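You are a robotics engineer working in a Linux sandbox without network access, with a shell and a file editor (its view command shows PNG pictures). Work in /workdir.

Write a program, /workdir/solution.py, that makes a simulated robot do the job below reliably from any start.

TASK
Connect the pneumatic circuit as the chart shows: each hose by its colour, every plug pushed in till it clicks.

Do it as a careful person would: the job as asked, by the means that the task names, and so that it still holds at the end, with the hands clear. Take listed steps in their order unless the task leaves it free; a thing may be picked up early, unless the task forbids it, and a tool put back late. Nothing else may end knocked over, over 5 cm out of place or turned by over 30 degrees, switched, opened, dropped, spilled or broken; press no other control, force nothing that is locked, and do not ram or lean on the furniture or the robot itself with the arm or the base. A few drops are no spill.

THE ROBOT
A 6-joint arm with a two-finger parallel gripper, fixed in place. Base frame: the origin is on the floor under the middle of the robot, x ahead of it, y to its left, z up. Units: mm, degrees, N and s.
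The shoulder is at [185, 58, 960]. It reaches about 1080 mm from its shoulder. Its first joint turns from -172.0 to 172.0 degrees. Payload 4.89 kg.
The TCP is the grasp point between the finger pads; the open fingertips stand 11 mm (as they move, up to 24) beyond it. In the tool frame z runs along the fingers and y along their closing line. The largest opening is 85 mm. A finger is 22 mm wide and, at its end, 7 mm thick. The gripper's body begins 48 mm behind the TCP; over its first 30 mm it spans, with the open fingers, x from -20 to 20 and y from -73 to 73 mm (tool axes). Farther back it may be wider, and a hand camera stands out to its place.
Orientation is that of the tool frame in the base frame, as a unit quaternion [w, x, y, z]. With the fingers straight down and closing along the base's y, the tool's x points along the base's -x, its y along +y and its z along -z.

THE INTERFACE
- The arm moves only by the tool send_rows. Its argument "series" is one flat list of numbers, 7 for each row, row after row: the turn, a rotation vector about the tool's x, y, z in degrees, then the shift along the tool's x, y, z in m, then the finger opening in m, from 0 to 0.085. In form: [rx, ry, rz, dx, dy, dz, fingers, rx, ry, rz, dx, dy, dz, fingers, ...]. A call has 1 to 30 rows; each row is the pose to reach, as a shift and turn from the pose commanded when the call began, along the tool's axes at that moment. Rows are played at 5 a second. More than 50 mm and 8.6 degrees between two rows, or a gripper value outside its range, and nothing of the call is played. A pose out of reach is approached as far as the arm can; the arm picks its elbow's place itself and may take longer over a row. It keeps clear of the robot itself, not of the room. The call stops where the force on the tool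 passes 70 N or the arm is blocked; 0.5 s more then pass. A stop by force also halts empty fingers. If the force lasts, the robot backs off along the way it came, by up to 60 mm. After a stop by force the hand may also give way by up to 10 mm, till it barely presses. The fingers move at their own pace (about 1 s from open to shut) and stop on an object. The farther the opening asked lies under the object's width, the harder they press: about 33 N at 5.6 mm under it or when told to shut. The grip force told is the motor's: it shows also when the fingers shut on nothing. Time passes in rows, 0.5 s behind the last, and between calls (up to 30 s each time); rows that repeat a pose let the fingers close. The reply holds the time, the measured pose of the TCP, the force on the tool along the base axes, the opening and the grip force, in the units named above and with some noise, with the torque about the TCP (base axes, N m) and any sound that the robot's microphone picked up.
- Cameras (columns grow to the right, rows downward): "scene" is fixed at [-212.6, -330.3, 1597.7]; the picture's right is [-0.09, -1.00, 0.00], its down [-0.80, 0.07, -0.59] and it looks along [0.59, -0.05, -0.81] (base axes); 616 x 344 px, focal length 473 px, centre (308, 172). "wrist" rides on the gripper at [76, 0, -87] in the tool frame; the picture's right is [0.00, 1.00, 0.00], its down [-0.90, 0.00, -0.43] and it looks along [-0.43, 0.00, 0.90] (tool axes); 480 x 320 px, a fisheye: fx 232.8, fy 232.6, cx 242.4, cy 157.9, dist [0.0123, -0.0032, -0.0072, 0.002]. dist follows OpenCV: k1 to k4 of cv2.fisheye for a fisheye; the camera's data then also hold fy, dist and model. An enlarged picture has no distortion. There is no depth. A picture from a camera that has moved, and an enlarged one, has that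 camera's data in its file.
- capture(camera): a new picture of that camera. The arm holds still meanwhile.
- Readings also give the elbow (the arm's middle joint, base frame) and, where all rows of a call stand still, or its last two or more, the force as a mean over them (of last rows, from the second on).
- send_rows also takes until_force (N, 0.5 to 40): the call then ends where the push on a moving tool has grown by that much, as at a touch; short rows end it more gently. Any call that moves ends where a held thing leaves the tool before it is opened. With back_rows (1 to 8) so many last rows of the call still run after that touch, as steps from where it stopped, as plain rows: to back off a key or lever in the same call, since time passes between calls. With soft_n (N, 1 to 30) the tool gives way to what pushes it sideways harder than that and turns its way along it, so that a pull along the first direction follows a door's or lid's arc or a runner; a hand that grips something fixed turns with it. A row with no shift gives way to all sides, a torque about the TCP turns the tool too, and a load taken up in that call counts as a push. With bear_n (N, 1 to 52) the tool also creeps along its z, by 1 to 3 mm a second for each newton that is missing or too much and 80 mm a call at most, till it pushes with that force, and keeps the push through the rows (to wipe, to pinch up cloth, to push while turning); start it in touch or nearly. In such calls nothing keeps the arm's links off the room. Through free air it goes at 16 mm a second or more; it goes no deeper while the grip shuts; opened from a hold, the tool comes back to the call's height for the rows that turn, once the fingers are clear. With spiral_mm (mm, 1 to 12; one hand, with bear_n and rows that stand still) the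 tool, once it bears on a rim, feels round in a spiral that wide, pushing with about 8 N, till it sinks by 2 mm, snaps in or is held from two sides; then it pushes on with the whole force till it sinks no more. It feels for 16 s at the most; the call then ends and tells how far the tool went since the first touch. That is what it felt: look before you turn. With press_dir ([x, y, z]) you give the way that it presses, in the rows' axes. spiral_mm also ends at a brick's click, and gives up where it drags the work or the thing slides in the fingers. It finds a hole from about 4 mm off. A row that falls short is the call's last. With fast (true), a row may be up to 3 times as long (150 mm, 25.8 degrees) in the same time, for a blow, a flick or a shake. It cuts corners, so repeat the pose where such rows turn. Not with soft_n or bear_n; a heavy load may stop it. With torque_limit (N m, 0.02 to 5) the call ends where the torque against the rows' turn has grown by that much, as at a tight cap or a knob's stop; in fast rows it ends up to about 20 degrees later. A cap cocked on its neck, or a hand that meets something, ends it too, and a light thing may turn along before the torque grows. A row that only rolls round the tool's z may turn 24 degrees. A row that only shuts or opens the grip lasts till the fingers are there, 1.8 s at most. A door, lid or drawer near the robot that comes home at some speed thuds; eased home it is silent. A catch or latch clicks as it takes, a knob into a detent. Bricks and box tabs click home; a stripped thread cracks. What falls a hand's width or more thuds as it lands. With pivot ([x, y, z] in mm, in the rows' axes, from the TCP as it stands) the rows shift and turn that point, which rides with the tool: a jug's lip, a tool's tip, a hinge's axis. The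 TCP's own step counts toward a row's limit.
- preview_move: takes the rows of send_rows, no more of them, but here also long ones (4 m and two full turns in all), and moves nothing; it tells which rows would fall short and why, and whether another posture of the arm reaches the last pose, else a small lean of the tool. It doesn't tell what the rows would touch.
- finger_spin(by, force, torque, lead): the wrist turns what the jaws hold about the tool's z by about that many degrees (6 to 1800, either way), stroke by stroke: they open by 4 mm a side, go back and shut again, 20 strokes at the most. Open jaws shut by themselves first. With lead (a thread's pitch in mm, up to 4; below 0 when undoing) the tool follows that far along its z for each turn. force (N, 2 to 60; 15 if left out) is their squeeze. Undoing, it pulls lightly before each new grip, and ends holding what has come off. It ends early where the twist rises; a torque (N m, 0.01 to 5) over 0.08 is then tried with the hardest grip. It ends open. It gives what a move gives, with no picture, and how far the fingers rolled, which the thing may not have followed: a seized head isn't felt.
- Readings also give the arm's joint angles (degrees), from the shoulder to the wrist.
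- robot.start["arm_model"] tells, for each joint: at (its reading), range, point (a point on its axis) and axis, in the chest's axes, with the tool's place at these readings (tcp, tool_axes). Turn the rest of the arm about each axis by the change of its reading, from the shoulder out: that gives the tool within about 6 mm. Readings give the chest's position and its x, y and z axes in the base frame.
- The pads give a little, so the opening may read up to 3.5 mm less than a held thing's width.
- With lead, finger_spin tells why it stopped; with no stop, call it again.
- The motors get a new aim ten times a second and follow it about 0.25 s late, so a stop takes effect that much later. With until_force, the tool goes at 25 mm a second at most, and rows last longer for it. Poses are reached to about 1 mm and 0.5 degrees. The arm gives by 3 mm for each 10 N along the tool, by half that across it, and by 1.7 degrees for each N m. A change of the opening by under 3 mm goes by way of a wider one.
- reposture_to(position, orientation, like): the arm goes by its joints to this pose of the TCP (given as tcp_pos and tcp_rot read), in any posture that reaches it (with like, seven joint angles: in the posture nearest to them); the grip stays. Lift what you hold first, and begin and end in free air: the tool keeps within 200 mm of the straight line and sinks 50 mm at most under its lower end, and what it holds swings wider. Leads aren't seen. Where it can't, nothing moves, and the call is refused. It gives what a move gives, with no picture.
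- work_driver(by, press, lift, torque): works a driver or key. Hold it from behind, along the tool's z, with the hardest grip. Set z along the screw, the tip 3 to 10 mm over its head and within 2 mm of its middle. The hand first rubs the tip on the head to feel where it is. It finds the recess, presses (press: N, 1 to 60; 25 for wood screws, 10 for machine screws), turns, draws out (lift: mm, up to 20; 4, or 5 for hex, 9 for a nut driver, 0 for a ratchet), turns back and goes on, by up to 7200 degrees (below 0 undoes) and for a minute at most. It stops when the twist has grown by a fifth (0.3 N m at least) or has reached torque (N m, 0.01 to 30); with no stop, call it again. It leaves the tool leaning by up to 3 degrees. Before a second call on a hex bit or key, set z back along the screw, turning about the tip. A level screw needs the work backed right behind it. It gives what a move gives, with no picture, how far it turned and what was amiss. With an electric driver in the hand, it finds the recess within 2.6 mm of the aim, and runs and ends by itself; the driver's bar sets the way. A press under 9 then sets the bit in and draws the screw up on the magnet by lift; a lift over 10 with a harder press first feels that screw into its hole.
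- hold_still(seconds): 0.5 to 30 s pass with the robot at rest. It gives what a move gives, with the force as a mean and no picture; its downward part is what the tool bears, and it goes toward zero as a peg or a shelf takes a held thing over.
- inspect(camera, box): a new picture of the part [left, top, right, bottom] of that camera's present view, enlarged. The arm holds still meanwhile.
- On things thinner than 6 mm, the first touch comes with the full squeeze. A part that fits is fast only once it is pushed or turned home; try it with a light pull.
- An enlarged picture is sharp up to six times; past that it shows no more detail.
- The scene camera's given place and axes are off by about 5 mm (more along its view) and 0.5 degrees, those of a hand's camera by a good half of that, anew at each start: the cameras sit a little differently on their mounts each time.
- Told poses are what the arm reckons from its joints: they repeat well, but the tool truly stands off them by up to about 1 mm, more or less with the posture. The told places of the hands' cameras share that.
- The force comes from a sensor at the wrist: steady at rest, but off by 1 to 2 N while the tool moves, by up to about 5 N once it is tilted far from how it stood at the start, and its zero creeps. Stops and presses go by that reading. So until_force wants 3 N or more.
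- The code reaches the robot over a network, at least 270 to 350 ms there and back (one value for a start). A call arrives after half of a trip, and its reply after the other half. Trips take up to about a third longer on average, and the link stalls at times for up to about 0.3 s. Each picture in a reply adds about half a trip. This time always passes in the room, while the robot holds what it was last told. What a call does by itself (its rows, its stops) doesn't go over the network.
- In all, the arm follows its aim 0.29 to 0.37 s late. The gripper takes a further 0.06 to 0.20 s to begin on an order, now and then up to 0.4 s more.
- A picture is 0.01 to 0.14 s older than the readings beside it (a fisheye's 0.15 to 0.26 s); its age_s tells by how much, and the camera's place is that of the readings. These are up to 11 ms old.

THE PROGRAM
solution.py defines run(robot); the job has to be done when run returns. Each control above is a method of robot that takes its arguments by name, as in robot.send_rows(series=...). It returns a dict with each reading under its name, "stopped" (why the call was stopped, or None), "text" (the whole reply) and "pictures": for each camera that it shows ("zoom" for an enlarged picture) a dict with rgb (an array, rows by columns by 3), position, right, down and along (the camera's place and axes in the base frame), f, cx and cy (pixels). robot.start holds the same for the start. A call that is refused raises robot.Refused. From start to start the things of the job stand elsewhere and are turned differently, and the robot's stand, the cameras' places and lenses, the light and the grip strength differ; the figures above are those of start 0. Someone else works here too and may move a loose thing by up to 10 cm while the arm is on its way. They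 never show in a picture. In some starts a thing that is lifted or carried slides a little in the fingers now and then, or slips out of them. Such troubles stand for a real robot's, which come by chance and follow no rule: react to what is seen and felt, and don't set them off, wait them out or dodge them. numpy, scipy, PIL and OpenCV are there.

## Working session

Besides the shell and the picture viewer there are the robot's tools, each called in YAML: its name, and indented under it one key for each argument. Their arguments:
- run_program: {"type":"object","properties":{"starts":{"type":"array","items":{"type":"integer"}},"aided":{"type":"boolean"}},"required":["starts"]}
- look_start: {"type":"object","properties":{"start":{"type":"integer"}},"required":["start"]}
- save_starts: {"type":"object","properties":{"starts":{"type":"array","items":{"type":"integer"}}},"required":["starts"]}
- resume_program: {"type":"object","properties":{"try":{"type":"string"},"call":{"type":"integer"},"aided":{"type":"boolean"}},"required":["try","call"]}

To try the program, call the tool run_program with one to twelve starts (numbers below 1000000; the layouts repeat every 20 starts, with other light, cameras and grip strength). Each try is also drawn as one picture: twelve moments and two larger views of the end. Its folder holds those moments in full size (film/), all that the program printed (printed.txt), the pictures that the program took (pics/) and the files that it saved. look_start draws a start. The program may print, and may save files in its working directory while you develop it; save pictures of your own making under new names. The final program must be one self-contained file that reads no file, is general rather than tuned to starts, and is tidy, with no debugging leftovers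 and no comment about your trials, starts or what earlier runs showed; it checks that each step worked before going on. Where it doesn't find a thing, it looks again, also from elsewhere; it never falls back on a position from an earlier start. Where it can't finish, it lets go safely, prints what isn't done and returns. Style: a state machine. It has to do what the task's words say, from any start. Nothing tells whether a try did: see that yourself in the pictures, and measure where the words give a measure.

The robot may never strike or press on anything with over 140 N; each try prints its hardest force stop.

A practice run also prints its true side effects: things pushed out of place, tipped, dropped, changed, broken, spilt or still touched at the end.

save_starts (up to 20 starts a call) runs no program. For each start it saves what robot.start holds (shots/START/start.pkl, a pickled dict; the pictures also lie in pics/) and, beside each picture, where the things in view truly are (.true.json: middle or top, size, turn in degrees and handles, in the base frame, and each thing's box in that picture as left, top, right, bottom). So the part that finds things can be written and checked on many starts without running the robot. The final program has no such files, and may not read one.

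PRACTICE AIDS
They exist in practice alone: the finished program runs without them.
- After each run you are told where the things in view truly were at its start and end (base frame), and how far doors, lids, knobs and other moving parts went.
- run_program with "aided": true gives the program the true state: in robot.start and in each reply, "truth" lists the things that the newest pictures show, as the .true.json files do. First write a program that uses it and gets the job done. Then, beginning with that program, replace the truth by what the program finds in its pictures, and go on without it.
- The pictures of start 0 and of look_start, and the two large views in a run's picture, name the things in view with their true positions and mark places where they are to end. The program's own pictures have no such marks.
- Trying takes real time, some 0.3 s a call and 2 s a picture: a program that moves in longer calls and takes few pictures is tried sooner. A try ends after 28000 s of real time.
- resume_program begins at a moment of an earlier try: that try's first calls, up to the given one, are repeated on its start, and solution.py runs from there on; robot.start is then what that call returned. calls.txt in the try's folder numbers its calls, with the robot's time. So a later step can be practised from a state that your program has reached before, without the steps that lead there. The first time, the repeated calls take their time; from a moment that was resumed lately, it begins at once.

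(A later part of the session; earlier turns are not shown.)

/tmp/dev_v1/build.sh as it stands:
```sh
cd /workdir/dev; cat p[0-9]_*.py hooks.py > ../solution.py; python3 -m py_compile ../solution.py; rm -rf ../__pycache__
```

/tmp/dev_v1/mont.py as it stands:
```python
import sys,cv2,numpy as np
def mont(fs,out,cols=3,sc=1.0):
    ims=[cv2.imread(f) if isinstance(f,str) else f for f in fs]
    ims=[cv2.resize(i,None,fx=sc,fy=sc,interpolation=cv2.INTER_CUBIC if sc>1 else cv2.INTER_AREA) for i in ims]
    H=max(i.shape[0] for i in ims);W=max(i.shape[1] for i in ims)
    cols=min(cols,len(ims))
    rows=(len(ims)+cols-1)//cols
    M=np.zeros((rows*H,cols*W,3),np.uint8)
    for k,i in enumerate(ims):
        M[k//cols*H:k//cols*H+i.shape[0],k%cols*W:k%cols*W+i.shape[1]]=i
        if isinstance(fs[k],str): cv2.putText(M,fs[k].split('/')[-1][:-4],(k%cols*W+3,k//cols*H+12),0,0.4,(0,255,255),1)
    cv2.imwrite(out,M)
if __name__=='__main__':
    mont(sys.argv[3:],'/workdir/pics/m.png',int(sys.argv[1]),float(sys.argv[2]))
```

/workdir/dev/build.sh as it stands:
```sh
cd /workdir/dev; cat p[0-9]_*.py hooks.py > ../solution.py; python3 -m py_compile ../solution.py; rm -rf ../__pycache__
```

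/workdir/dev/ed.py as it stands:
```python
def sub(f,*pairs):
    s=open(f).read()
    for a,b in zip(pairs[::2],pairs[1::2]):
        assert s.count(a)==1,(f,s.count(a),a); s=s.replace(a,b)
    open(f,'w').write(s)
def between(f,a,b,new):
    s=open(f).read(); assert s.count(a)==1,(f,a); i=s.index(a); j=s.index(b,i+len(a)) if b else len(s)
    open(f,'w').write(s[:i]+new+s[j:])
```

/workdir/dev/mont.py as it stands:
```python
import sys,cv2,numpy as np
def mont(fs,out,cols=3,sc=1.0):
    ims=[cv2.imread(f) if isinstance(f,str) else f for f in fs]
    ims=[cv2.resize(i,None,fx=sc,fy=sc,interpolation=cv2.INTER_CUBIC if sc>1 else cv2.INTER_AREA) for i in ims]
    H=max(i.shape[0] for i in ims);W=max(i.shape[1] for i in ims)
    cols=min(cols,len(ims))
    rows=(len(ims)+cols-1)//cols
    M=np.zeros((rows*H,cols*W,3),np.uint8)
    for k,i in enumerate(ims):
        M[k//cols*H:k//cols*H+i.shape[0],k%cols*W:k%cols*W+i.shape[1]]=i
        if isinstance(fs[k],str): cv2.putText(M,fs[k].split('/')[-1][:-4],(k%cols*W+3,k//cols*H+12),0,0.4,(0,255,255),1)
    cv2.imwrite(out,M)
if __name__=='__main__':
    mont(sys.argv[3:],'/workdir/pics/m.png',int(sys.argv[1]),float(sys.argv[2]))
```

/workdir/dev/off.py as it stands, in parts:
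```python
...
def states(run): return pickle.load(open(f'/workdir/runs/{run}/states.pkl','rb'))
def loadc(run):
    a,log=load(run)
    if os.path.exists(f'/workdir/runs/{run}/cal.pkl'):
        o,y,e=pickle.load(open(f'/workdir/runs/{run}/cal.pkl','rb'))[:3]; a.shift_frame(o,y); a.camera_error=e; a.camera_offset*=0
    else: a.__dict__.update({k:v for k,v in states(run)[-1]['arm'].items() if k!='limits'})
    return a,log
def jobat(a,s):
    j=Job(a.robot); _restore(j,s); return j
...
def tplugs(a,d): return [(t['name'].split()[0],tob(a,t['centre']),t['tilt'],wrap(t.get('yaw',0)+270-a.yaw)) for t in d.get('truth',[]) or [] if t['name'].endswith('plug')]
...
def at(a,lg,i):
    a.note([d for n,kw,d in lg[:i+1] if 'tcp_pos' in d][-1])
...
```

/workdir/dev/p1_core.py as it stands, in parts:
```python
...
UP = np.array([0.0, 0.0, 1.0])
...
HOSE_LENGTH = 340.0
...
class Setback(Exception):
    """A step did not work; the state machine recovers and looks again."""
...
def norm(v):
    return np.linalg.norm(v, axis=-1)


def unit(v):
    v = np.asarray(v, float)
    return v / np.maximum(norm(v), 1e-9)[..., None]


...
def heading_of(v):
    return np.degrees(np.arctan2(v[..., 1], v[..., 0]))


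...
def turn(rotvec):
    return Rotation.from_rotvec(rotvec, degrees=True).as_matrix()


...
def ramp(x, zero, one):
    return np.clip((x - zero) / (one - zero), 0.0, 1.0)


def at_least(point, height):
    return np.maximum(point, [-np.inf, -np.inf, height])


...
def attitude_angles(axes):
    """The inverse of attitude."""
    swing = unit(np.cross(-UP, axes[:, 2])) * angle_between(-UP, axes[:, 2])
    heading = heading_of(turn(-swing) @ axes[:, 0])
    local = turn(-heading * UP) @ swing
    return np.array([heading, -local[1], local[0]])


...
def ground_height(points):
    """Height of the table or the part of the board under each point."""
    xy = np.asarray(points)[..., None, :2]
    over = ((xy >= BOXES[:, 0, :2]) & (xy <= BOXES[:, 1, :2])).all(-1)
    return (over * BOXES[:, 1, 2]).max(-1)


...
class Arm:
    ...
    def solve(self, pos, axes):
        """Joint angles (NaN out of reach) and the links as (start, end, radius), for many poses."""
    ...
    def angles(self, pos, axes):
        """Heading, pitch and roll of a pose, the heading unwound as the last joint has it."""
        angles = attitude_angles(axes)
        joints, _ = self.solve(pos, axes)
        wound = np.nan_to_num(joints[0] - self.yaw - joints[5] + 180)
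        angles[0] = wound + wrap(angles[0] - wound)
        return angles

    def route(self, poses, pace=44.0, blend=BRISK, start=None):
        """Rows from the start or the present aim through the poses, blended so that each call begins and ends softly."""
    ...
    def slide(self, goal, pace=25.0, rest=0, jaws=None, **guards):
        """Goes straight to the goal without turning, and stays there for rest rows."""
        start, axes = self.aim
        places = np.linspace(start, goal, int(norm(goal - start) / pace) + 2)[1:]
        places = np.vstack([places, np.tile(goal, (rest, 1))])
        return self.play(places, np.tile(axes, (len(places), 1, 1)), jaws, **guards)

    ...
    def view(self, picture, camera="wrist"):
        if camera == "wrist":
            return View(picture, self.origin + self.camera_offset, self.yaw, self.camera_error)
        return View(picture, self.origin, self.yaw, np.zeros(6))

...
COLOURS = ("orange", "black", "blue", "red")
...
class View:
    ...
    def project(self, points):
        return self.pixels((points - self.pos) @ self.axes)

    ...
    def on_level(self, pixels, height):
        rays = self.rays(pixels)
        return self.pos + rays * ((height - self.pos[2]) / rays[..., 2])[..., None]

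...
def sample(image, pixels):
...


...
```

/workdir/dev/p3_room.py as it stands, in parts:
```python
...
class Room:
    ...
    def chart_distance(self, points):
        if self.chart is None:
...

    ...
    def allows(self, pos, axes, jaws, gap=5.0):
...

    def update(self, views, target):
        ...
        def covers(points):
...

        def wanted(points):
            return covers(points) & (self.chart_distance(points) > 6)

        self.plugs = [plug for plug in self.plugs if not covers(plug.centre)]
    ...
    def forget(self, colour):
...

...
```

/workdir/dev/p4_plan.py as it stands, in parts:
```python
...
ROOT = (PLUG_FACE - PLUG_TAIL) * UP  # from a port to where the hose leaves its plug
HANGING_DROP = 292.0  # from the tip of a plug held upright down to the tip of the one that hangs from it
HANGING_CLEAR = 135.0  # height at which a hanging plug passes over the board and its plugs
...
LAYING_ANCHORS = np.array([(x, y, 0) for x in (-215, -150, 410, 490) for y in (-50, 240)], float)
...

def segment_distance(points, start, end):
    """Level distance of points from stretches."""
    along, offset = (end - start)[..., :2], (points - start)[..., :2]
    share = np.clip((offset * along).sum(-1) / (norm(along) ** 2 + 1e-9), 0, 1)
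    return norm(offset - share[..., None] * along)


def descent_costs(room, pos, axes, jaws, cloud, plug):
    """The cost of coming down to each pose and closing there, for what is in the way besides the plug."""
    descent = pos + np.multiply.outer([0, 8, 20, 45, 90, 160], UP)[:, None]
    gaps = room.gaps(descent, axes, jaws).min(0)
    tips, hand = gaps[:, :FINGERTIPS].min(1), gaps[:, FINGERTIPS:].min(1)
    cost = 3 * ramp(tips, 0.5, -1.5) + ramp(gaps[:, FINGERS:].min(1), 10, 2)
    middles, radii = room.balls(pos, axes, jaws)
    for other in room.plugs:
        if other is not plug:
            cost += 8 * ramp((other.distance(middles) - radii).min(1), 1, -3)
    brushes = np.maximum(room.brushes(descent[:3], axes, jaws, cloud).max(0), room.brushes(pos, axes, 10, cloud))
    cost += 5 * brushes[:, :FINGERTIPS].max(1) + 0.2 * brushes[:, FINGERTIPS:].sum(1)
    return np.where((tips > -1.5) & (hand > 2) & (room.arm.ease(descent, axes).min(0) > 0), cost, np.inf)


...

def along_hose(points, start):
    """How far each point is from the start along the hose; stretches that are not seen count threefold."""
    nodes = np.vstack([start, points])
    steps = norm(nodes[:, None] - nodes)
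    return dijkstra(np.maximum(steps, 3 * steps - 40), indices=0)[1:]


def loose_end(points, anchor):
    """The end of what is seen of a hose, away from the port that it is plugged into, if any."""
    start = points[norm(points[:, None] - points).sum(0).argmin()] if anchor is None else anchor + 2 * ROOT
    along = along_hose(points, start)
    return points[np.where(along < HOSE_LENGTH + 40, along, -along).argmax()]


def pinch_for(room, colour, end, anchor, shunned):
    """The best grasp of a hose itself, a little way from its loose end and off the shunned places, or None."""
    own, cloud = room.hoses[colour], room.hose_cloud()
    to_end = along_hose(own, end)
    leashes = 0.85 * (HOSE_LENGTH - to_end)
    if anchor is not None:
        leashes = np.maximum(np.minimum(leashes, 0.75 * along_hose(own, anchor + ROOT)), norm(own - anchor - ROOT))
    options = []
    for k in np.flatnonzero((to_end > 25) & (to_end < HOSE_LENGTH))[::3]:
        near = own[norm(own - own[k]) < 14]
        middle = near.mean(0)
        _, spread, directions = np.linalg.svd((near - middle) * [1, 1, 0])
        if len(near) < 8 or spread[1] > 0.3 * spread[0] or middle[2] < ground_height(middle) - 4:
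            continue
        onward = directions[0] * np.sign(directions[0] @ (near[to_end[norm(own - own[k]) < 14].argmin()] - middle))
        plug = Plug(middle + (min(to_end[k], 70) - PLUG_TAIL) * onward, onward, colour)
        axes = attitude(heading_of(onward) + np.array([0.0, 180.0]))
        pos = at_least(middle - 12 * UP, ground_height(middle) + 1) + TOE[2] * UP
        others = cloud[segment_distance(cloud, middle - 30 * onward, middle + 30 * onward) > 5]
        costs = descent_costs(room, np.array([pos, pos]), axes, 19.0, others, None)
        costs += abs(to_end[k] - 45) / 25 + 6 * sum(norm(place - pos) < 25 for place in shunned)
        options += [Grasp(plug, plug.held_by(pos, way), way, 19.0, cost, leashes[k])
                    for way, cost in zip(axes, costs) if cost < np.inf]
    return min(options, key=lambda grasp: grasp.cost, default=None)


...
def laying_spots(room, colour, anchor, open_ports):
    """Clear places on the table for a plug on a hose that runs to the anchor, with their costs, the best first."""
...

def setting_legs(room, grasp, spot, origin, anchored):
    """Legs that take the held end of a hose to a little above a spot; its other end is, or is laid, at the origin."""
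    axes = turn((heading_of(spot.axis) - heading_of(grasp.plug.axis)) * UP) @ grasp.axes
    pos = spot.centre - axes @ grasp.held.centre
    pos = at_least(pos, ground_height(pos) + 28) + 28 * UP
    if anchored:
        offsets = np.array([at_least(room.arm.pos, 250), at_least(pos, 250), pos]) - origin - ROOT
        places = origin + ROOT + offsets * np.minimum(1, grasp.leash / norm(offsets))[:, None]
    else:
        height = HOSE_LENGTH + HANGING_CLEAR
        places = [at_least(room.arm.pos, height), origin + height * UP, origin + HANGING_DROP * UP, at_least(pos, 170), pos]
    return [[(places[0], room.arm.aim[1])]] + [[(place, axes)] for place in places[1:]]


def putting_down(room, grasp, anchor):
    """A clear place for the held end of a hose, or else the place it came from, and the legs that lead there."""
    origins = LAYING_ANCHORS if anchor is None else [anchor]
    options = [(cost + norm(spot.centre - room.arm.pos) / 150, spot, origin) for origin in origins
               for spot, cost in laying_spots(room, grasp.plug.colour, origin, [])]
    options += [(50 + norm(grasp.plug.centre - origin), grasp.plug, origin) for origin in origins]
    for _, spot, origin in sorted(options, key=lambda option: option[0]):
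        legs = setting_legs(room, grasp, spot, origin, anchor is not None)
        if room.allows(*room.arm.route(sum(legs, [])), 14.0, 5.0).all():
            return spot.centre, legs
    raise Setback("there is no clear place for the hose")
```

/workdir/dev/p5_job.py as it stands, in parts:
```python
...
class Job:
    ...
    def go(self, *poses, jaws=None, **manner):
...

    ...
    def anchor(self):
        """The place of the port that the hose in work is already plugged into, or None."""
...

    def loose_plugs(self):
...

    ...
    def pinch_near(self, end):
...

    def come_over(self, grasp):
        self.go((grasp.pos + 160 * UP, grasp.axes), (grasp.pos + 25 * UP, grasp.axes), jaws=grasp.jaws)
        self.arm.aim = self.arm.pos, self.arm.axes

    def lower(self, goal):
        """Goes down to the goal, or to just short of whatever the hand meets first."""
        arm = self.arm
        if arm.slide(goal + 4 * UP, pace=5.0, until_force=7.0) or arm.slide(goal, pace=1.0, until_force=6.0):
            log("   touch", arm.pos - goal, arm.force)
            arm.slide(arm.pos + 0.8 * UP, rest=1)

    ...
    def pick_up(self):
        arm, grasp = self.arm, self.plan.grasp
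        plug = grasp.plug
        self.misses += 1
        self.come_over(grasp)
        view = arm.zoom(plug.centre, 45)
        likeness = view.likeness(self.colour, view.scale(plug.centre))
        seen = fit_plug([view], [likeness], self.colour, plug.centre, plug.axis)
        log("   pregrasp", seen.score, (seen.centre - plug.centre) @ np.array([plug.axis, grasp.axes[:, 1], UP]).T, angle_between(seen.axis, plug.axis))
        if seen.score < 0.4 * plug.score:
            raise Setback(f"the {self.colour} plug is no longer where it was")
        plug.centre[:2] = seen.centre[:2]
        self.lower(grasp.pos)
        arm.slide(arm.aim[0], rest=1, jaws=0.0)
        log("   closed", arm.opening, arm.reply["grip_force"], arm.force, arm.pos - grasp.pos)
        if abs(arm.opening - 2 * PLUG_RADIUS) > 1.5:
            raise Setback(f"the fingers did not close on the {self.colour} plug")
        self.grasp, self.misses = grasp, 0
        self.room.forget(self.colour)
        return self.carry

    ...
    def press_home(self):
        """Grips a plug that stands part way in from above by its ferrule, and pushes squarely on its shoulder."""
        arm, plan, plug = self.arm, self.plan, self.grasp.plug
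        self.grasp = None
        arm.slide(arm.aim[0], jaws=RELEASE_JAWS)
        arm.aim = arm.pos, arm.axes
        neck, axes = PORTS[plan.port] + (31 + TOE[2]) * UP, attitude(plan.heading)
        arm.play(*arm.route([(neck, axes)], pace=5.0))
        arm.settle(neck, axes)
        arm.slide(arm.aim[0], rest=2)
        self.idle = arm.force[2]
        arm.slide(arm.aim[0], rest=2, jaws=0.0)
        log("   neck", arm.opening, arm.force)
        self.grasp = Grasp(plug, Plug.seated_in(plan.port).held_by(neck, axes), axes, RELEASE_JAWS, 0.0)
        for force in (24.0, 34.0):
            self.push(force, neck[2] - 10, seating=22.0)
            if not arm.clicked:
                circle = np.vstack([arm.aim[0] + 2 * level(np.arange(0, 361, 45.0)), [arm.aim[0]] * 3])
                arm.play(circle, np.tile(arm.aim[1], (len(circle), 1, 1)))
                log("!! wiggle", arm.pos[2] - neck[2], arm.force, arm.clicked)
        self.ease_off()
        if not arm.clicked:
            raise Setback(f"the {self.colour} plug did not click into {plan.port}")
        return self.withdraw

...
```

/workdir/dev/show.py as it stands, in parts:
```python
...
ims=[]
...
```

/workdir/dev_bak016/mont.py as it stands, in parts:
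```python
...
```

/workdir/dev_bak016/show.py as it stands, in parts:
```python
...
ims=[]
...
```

resume_program:
  try: "016_start30"
  call: 316
  aided: true

```text
start 30: the program ran to its end; ended at 793 s after 56 calls; force stops 0; side effects: none; picture: runs/019_start30/film.png
truly, at the start (base frame, mm): red hose middle [229.0, -769.0, 743.0]; red hose plug middle [187.0, -671.0, 747.0], turned -143.0 degrees; red hose plug middle [145.0, -703.0, 747.0], turned -143.0 degrees; blue hose middle [591.0, -186.0, 743.0]; blue hose plug middle [569.0, -81.0, 747.0], turned -154.0 degrees; blue hose plug middle [522.0, -104.0, 747.0], turned -154.0 degrees; black hose middle [272.0, -675.0, 743.0]; black hose plug middle [217.0, -582.0, 747.0], turned -136.0 degrees; black hose plug middle [180.0, -618.0, 747.0], turned -136.0 degrees; orange hose middle [583.0, -299.0, 743.0]; orange hose plug middle [533.0, -203.0, 747.0], turned -139.0 degrees; orange hose plug middle [494.0, -238.0, 747.0], turned -139.0 degrees
truly, at the end (base frame, mm): red hose middle [549.0, -289.0, 820.0]; red hose plug middle [437.0, -301.0, 807.0], turned -85.0 degrees; red hose plug middle [575.0, -363.0, 772.0], turned 117.0 degrees; blue hose middle [409.0, -428.0, 828.0]; blue hose plug middle [312.0, -425.0, 805.0], turned 163.0 degrees; blue hose plug middle [431.0, -433.0, 805.0], turned -115.0 degrees; black hose middle [567.0, -382.0, 826.0]; black hose plug middle [490.0, -374.0, 806.0], turned -127.0 degrees; black hose plug middle [551.0, -448.0, 816.0], turned -131.0 degrees; orange hose middle [378.0, -516.0, 822.0]; orange hose plug middle [273.0, -464.0, 806.0], turned 168.0 degrees; orange hose plug middle [420.0, -578.0, 816.0],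 turned -150.0 degrees; circuit chart middle [702.0, -623.0, 873.0], turned -130.0 degrees
Setback: the red plug is no longer where it was
Setback: the red plug is no longer where it was
CRASH
```

```bash
cd /workdir/dev; grep -v -e push ../runs/019_start30/log.txt | cut -c1-220 | head -30
```

```text
10 !! pinch [-104.9  129.9   90. ] [-131.9   95.4  105.3] 0.01 2.70
11 !! put down [-200.  105.    7.] [array([-116.5,   84.7,  231.1]), array([-127.4,   64.2,  232.5]), array([-142.6,   71.9,   56. ])]
13 !! taut [-118.6   74.9  230.2] [ 3.2 -1.6 -2. ]
30 PLAN t=728 red [-57.7 136.7  32.4] hd 29 rise -34 sc 1.30 slant 52 jaws 25 gcost 3.2 -> P h 0 cost 3.9
32    pregrasp 0.29 [ 0.7  0.2 -0.2] 6.77
32 !! setback the red plug is no longer where it was
46 PLAN t=766 red [-57.9 136.8  31.4] hd 29 rise -30 sc 1.17 slant 52 jaws 19 gcost 4.2 -> P h 0 cost 5.0
48    pregrasp -0.08 [0.6 1.  0.4] 1.70
48 !! setback the red plug is no longer where it was
56 !! CRASH Traceback (most recent call last):
  File "solution.py", line 1647, in run
    try: _run(r)
         ~~~~^^^
  File "solution.py", line 1587, in run
    trace(job, state)
    ~~~~~^^^^^^^^^^^^
  File "solution.py", line 1621, in trace
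    if len(_ST)>=_MAX: raise KeyError('enough')
                       ^^^^^^^^^^^^^^^^^^^^^^^^
KeyError: 'enough'
```

```bash
cd /workdir/dev; python3 show.py 4 0.75 019_start30:6+,24+,30+,32; python3 - <<'E'
exec(open('off.py').read())
a,lg=loadc('019_start30')
for k in range(7,20):
    t=[(x[1].round().tolist(),x[2],round(x[3])) for x in tplugs(a,lg[k][2]) if x[0]=='red']
    at(a,lg,k)
    if t: print(k+1,a.pos,attitude_angles(a.axes).round(),a.opening,a.force,t,lg[k][2]['stopped'])
E
```

```text
019_start30 5 []
019_start30 23 []
019_start30 29 [('red', [-56.0, 137.0, 32.0], 60, 161)]
019_start30 31 [('red', [-57.0, 138.0, 32.0], 60, 161)]
8 [-132.    95.5  109.3] [65. -0. -0.] 19.1 [0.7 0.4 0.2] [([1.0, 0.0, 65.0], 2, -39), ([-71.0, 194.0, 19.0], 26, 49)] None
9 [-131.9   95.7  105. ] [65. -0. -0.] 19.1 [0.6 0.1 0.2] [([1.0, 0.0, 65.0], 2, -39), ([-71.0, 194.0, 19.0], 26, 49)] None
10 [-131.8   95.7  105. ] [65. -0. -0.] 2.7 [ 0.8 -0.2  0.3] [([1.0, 0.0, 65.0], 2, -39), ([-71.0, 194.0, 19.0], 26, 49)] None
11 [-131.6   95.7  139.7] [65. -0. -0.] 2.7 [ 0.6 -0.4 -0.4] [([1.0, 0.0, 65.0], 2, -39), ([-77.0, 164.0, 22.0], 13, 14)] None
12 [-115.7   83.6  232.2] [65. -0. -0.] 2.7 [ 0.8 -0.3 -0.3] [([1.0, 0.0, 65.0], 2, -39), ([-72.0, 137.0, 101.0], 9, -1)] None
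13 [-118.6   74.9  230.2] [-52.   0.  -0.] 2.3 [ 3.2 -1.6 -2. ] [([-2.0, 2.0, 66.0], 12, -39), ([-65.0, 101.0, 99.0], 20, -101)] stopped in row 21: the force on the tool changed by as much as was asked; the commanded pose now lies on the row's line, as far along as the tool got
14 [-143.6   72.2   56.9] [150.   0.   0.] 2.7 [ 0.7 -0.   0.7] [([0.0, 1.0, 67.0], 5, -40), ([-55.0, 110.0, 33.0], 81, -149)] None
15 [-144.    72.3   36.2] [150.   0.   0.] 2.7 [ 0.9 -0.4  0.8] [([0.0, 1.0, 67.0], 5, -40), ([-57.0, 108.0, 38.0], 101, -135)] None
16 [-143.7   72.4   32.3] [150.   0.   0.] 2.7 [0.8 0.1 0.7] [([0.0, 1.0, 67.0], 5, -40), ([-57.0, 108.0, 38.0], 101, -136)] None
17 [-144.3   72.4   32. ] [150.   0.  -0.] 23.5 [ 0.8 -0.3  0.7] [([0.0, 1.0, 67.0], 5, -40), ([-62.0, 111.0, 43.0], 108, -137)] None
18 [-143.8   72.1  290.2] [150.   0.  -0.] 23.5 [-0.4 -0.1 -0.3] [([0.0, 1.0, 67.0], 5, -40), ([-56.0, 137.0, 32.0], 60, 161)] None
19 [-123.3  205.7  322.8] [-88.  14. -14.] 85.3 [ 0.1 -0.4 -0.1] [([0.0, 1.0, 67.0], 5, -40), ([-56.0, 137.0, 32.0], 60, 161)] None
20 [-123.3  205.7  322.8] [-88.  14. -14.] 85.3 [ 0.1 -0.4 -0.1] [([0.0, 1.0, 67.0], 5, -40), ([-56.0, 137.0, 32.0], 60, 161)] None
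```

View /workdir/pics/m.png

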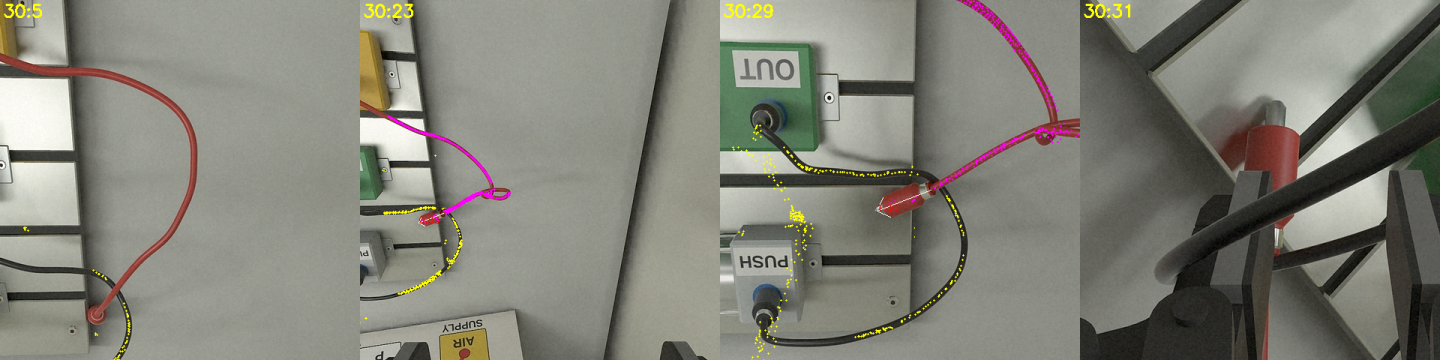

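```bash
cd /workdir/dev; python3 - <<'E'
from ed import *
sub('p5_job.py',"seating=22.0","seating=15.0")
between('p4_plan.py','def along_hose(','def pinch_for','''def along_hose(points, start):
    """How far each point is from the start along the hose; stretches that are not seen count threefold."""
    steps, first = norm(points[:, None] - points), norm(points - start)
    return first.min() + dijkstra(np.maximum(steps, 3 * steps - 40), indices=first.argmin())


def loose_end(points, anchor):
    """The end of what is seen of a hose, away from the port that it is plugged into, if any."""
    start = points[norm(points[:, None] - points).sum(0).argmin()] if anchor is None else anchor + 2 * ROOT
    along = along_hose(points, start)
    return points[np.where(along < HOSE_LENGTH + 40, along, -along).argmax()]


''')
sub('p4_plan.py',"""    to_end = along_hose(own, end)
""","""    if len(own) == 0:
        return None
    to_end = along_hose(own, end)
""",
"min(to_end[k], 70)","min(to_end[k], 100)",
"""    descent = pos + np.multiply.outer([0, 8, 20, 45, 90, 160], UP)[:, None]
""","""    descent = np.array([approach(pos, axes, height) for height in (0, 8, 20, 45, 90, 160)])
""",
"def segment_distance(",'''def approach(pos, axes, height):
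    """The place so far above a grasp on the way down; over the last stretch the thing stays between the fingers."""
    square = unit(UP - axes[..., 1] * axes[..., 2:, 1])
    return pos + min(height, 25) * square + max(height - 25, 0) * UP


def segment_distance(''')
between('p4_plan.py','def setting_legs(',None,'''def setting_legs(room, grasp, spot, origin, anchored):
    """Legs that take the held end of a hose to a little above a spot; its other end is, or is laid, at the origin."""
    axes = turn((heading_of(spot.axis) - heading_of(grasp.plug.axis)) * UP) @ grasp.axes
    pos = spot.centre - axes @ grasp.held.centre
    pos = at_least(pos, ground_height(pos) + 28) + 28 * UP
    hanging = at_least((pos + spot.centre) / 2, norm(grasp.held.centre) + 50)
    places = [at_least(hanging, 220), hanging, pos]
    if anchored:
        offsets = np.array([at_least(room.arm.pos, 250), *places]) - origin - ROOT
        places = origin + ROOT + offsets * np.minimum(1, grasp.leash / norm(offsets))[:, None]
    else:
        height = HOSE_LENGTH + HANGING_CLEAR
        places = [at_least(room.arm.pos, height), origin + height * UP, origin + HANGING_DROP * UP, *places]
    return [[(places[0], room.arm.aim[1])]] + [[(place, axes)] for place in places[1:]]


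def putting_down(room, grasp, anchor):
    """A clear place for the held end of a hose, or else the place it came from, and the legs that lead there."""
    arm, options = room.arm, []
    for origin in LAYING_ANCHORS if anchor is None else [anchor]:
        for spot, cost in laying_spots(room, grasp.plug.colour, origin, []) + [(grasp.plug, 50 + norm(grasp.pos - origin))]:
            legs = setting_legs(room, grasp, spot, origin, anchor is not None)
            winding = 0.0 if anchor is None else abs(arm.angles(*legs[-1][0])[0] - arm.angles(grasp.pos, grasp.axes)[0])
            options.append((cost + norm(spot.centre - arm.pos) / 150 + (winding / 70) ** 2, spot.centre, legs))
    for _, place, legs in sorted(options, key=lambda option: option[0]):
        if room.allows(*arm.route(sum(legs, [])), 14.0, 5.0).all():
            return place, legs
    raise Setback("there is no clear place for the hose")
''')
sub('p4_plan.py',"""        costs += abs(to_end[k] - 45) / 25 + 6 * sum(norm(place - pos) < 25 for place in shunned)
""","""        costs += abs(to_end[k] - 45) / 25 + 6 * sum(norm(place - pos) < 25 for place in shunned)
        costs += 2 * ramp(np.abs(room.arm.solve(pos, axes)[0][:, 5]), 70, 150)
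""")
sub('p5_job.py',"""        self.go((grasp.pos + 160 * UP, grasp.axes), (grasp.pos + 25 * UP, grasp.axes), jaws=grasp.jaws)
""","""        self.go(*((approach(grasp.pos, grasp.axes, height), grasp.axes) for height in (160, 25)), jaws=grasp.jaws)
""",
"""        if arm.slide(goal + 4 * UP, pace=5.0, until_force=7.0) or""","""        near = goal + 4 * unit(arm.pos - goal)
        if arm.slide(near, pace=5.0, until_force=7.0) or""",
"""        if seen.score < 0.4 * plug.score:
            raise Setback(f"the {self.colour} plug is no longer where it was")
        plug.centre[:2] = seen.centre[:2]
""","""        if seen.score > 0.6 * plug.score:
            plug.centre = view.on_level(view.project(seen.centre), plug.centre[2])
        elif sample(likeness, view.project(plug.at(np.arange(-10, 11.0)))).mean() < 0.3:
            raise Setback(f"the {self.colour} plug is no longer where it was")
""")
E
cat > t33.py <<'E'
exec(open('off.py').read())
for run,i in (('016_start30',316),('016_start24',229),('019_start30',30),('016_start22',247),('016_start34',249)):
    a,lg=loadc(run); s=[s for s in states(run) if s['i']<=i][-1]; j=jobat(a,s); t0=time.time()
    j.room.hoses['black']=j.room.hoses['black'][j.room.hoses['black'][:,0]>-326]
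    pl=j.loose_plugs(); end=pl[0].at(-21) if pl else loose_end(j.room.hoses[j.colour],j.anchor())
    g=j.pinch_near(end); print(run,s['state'],j.colour,end,g and (g.pos,round(g.cost,1),round(g.leash),attitude_angles(g.axes)[0].round()))
    j.arm.pos=g.pos+35*UP; j.arm.aim=j.arm.pos,g.axes; j.room.forget(j.colour)
    p,legs=putting_down(j.room,g,j.anchor()); print('   ',p,[l[0][0].round().tolist() for l in legs],attitude_angles(legs[-1][0][1])[0].round(),time.time()-t0)
E
python3 t33.py; sh build.sh
```

```text
016_start30 search red [-73.4 202.3   1.5] (array([-78.9, 180.3,  64.2]), np.float64(1.9), 231, np.float64(-74.0))
    [-200.  105.    7.] [[-71.0, 163.0, 234.0], [-165.0, 85.0, 220.0], [-165.0, 85.0, 131.0], [-131.0, 65.0, 56.0]] -30.0 1.011782169342041
016_start24 recover black [ 14.6 336.7 148.5] (array([ 23.1, 225. , 108.6]), np.float64(11.2), 43, np.float64(-82.0))
    [  6.3 344.9  96.6] [[23.0, 196.0, 137.0], [21.0, 212.0, 129.0], [20.0, 219.0, 122.0], [23.0, 215.0, 126.0]] -82.0 0.5622637271881104
019_start30 pick_up red [-72.9 128.3  44.2] (array([-105.3,  104.4,   75. ]), np.float64(0.0), 149, np.float64(-146.0))
    [-200.  105.    7.] [[-71.0, 71.0, 197.0], [-112.0, 51.0, 171.0], [-134.0, 62.0, 110.0], [-137.0, 52.0, 59.0]] -45.0 1.1915156841278076
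016_start22 pick_up red [410.   86.1   7. ] (array([432. , 102.4,  25. ]), np.float64(0.1), 253, np.float64(-84.0))
    [430. 180.   7.] [[432.0, 102.0, 475.0], [490.0, -50.0, 475.0], [490.0, -50.0, 292.0], [438.0, 150.0, 220.0], [438.0, 150.0, 117.0], [446.0, 119.0, 59.0]] 105.0 3.2354815006256104
016_start34 pick_up blue [-115.2   67.8    7. ] (array([-139.9,  105.8,   25. ]), np.float64(0.0), 250, np.float64(-50.0))
    [-185.  180.    7.] [[-140.0, 106.0, 475.0], [-150.0, -50.0, 475.0], [-150.0, -50.0, 292.0], [-185.0, 147.0, 220.0], [-185.0, 147.0, 120.0], [-185.0, 113.0, 56.0]] 90.0 3.0552332401275635
```

```bash
cd /workdir/dev; python3 - <<'E'
exec(open('off.py').read())
for run in sorted(glob.glob('../runs/016_*')):
    a,lg=loadc(run[8:]); S=states(run[8:]); r=jobat(a,S[-1]).room
    for c in COLOURS:
        P=np.vstack([s['room']['hoses'][c] for s in S]); P=np.unique(P[(P[:,1]>290)&(P[:,2]>40)&(P[:,0]>-200)&(P[:,0]<400)].round(),axis=0)
        if len(P): print(run[9:],c,len(P),np.percentile(r.chart_distance(P),[50,90,100]),P[r.chart_distance(P).argmax()])
a,lg=loadc('016_start24'); s=[s for s in states('016_start24') if s['i']<=229][-1]; P=s['room']['hoses']['black']; P=P[P[:,0]>-326]
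print(np.unique(P//15*15,axis=0).astype(int).tolist())
E
```

```text
16_start20 orange 32 [11.  13.  13.6] [143. 294. 102.]
16_start20 black 23 [ 7.7 11.3 12.6] [-56. 298. 102.]
16_start20 blue 55 [ 9.1 11.3 12. ] [ 71. 302. 111.]
16_start20 red 19 [ 6.8  9.  10.8] [  4. 290.  86.]
16_start21 orange 10 [ 7.5 11.4 11.9] [303. 305.  64.]
16_start21 black 61 [ 7.5 11.8 14.9] [167. 321. 123.]
16_start21 blue 58 [ 8.7 13.  22.3] [171. 325. 144.]
16_start21 red 66 [ 8.4 10.9 14.1] [189. 293.  69.]
16_start22 black 9 [ 7.3 15.5 16.2] [153. 346.  52.]
16_start22 blue 11 [ 8.2 13.6 13.6] [ 95. 347.  66.]
16_start22 red 13 [10.2 11.8 15. ] [ 42. 336.  66.]
16_start24 orange 149 [10.5 14.9 35.5] [  1. 310.  92.]
16_start24 black 234 [ 9.4 17.6 45.4] [ 14. 336. 153.]
16_start24 blue 152 [ 9.6 13.7 26.2] [ 92. 365. 144.]
16_start24 red 192 [ 8.6 12.  20. ] [108. 335.  76.]
16_start25 orange 276 [ 9.8 14.  24.9] [272. 374. 219.]
16_start25 black 226 [ 8.4 14.8 32.4] [ 74. 316. 147.]
16_start25 blue 171 [ 8.4 13.9 24. ] [227. 293.  80.]
16_start25 red 167 [ 8.6 11.2 16.3] [174. 294.  70.]
16_start26 orange 3 [6.9 7.8 8. ] [325. 314. 132.]
16_start26 black 6 [ 9.9 12.7 14.1] [177. 332. 124.]
16_start26 blue 6 [ 7.2 11.4 11.9] [187. 339. 135.]
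16_start26 red 3 [8.2 8.7 8.9] [193. 299.  63.]
16_start27 orange 26 [14.4 31.7 34.7] [ 80. 328.  87.]
16_start27 blue 28 [ 7.9 12.8 18.2] [248. 330.  74.]
16_start27 red 59 [ 7.9 10.5 12.5] [ 76. 340.  63.]
16_start28 orange 16 [11.  15.9 19.3] [273. 338.  69.]
16_start28 blue 16 [13.5 20.8 25.8] [222. 345.  81.]
16_start28 red 11 [ 8.3 13.4 15.9] [169. 354.  63.]
16_start3 orange 48 [11.6 13.8 16.4] [150. 302.  69.]
16_start3 black 15 [ 9.6 15.5 17.5] [ 45. 293.  57.]
16_start3 blue 42 [ 9.5 11.6 16.9] [ 98. 301.  69.]
16_start3 red 30 [ 7.9 17.1 20.4] [ 46. 300.  75.]
16_start30 orange 90 [ 7.7  9.6 14. ] [153. 350.  69.]
16_start30 black 400 [ 10.4  46.5 117.4] [-65. 291. 206.]
16_start30 blue 137 [ 8.7 13.3 22.1] [ 15. 374. 147.]
16_start30 red 148 [ 7.7 10.  20.8] [ 41. 336.  75.]
16_start34 orange 56 [11.4 18.3 23.3] [111. 331.  74.]
16_start34 black 1 [6.2 6.2 6.2] [ 50. 332.  42.]
16_start34 blue 26 [10.8 15.2 16.9] [ 53. 337.  72.]
16_start34 red 68 [ 8.2 13.5 18. ] [-118.  334.   70.]
[[-120, 300, -15], [-120, 300, 0], [-120, 300, 15], [-120, 315, -15], [-120, 315, 30], [-120, 330, -15], [-120, 330, 0], [-120, 330, 15], [-120, 345, 0], [-90, 255, 0], [-90, 270, 0], [-90, 270, 15], [-75, 30, 150], [-75, 30, 165], [-75, 255, 0], [-75, 255, 15], [-60, 30, 150], [-60, 255, 0], [-60, 345, 120], [-60, 345, 135], [-60, 360, 135], [-60, 360, 150], [-45, 255, -15], [-45, 255, 0], [-45, 270, -15], [-45, 345, 120], [-45, 345, 135], [-30, 255, 0], [-30, 270, 0], [-30, 345, 120], [-30, 360, 120], [-15, 270, -15], [-15, 270, 0], [-15, 345, 105], [-15, 345, 120], [-15, 360, 120], [0, 330, 135], [0, 330, 150], [0, 345, 105], [15, 165, 90], [15, 180, 105], [15, 180, 120], [15, 195, 105], [15, 195, 120], [15, 210, 90], [15, 210, 105], [15, 225, 75], [15, 225, 90], [75, 345, 120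], [75, 360, 105], [75, 360, 120], [105, 330, 45], [150, 330, 45], [165, 330, 45], [210, 345, 45]]
```

```bash
cd /workdir/dev; python3 - <<'E'
from ed import *
sub('p3_room.py',"""            return covers(points) & (self.chart_distance(points) > 6)
""","""            behind = points + np.multiply.outer(np.arange(0, 101, 10), unit(points - views[0].pos))
            return covers(points) & (self.chart_distance(behind).min(0) > 5)
""")
E
OMP_NUM_THREADS=1 python3 bench.py | tail -12; sh build.sh
```

```text
MISS 30 311 withdraw red [-71.0, 194.0, 19.0] 26
MISS 30 341 examine red [-71.0, 194.0, 19.0] 26
MISS 30 348 recover red [-71.0, 194.0, 19.0] 26
MISS 30 421 examine red [-71.0, 194.0, 19.0] 26
MISS 30 429 recover red [-71.0, 194.0, 19.0] 26
MISS 30 496 examine red [-71.0, 194.0, 19.0] 26
MISS 30 503 recover red [-71.0, 194.0, 19.0] 26
MISS 30 551 pinch_hose red [-71.0, 194.0, 19.0] 26
MISS 34 166 examine black [199.0, 127.0, 28.0] 93
0 132 [[0.25, 0.72, 1.62], [0.03, 0.44, 1.14], [0.07, 0.38, 1.35], [1.21, 1.3, 1.3]]
1 42 [[0.23, 0.76, 1.5], [0.03, 0.44, 1.33], [0.11, 0.49, 4.13], [0.87, 1.1, 1.26]]
90.80654907226562
```

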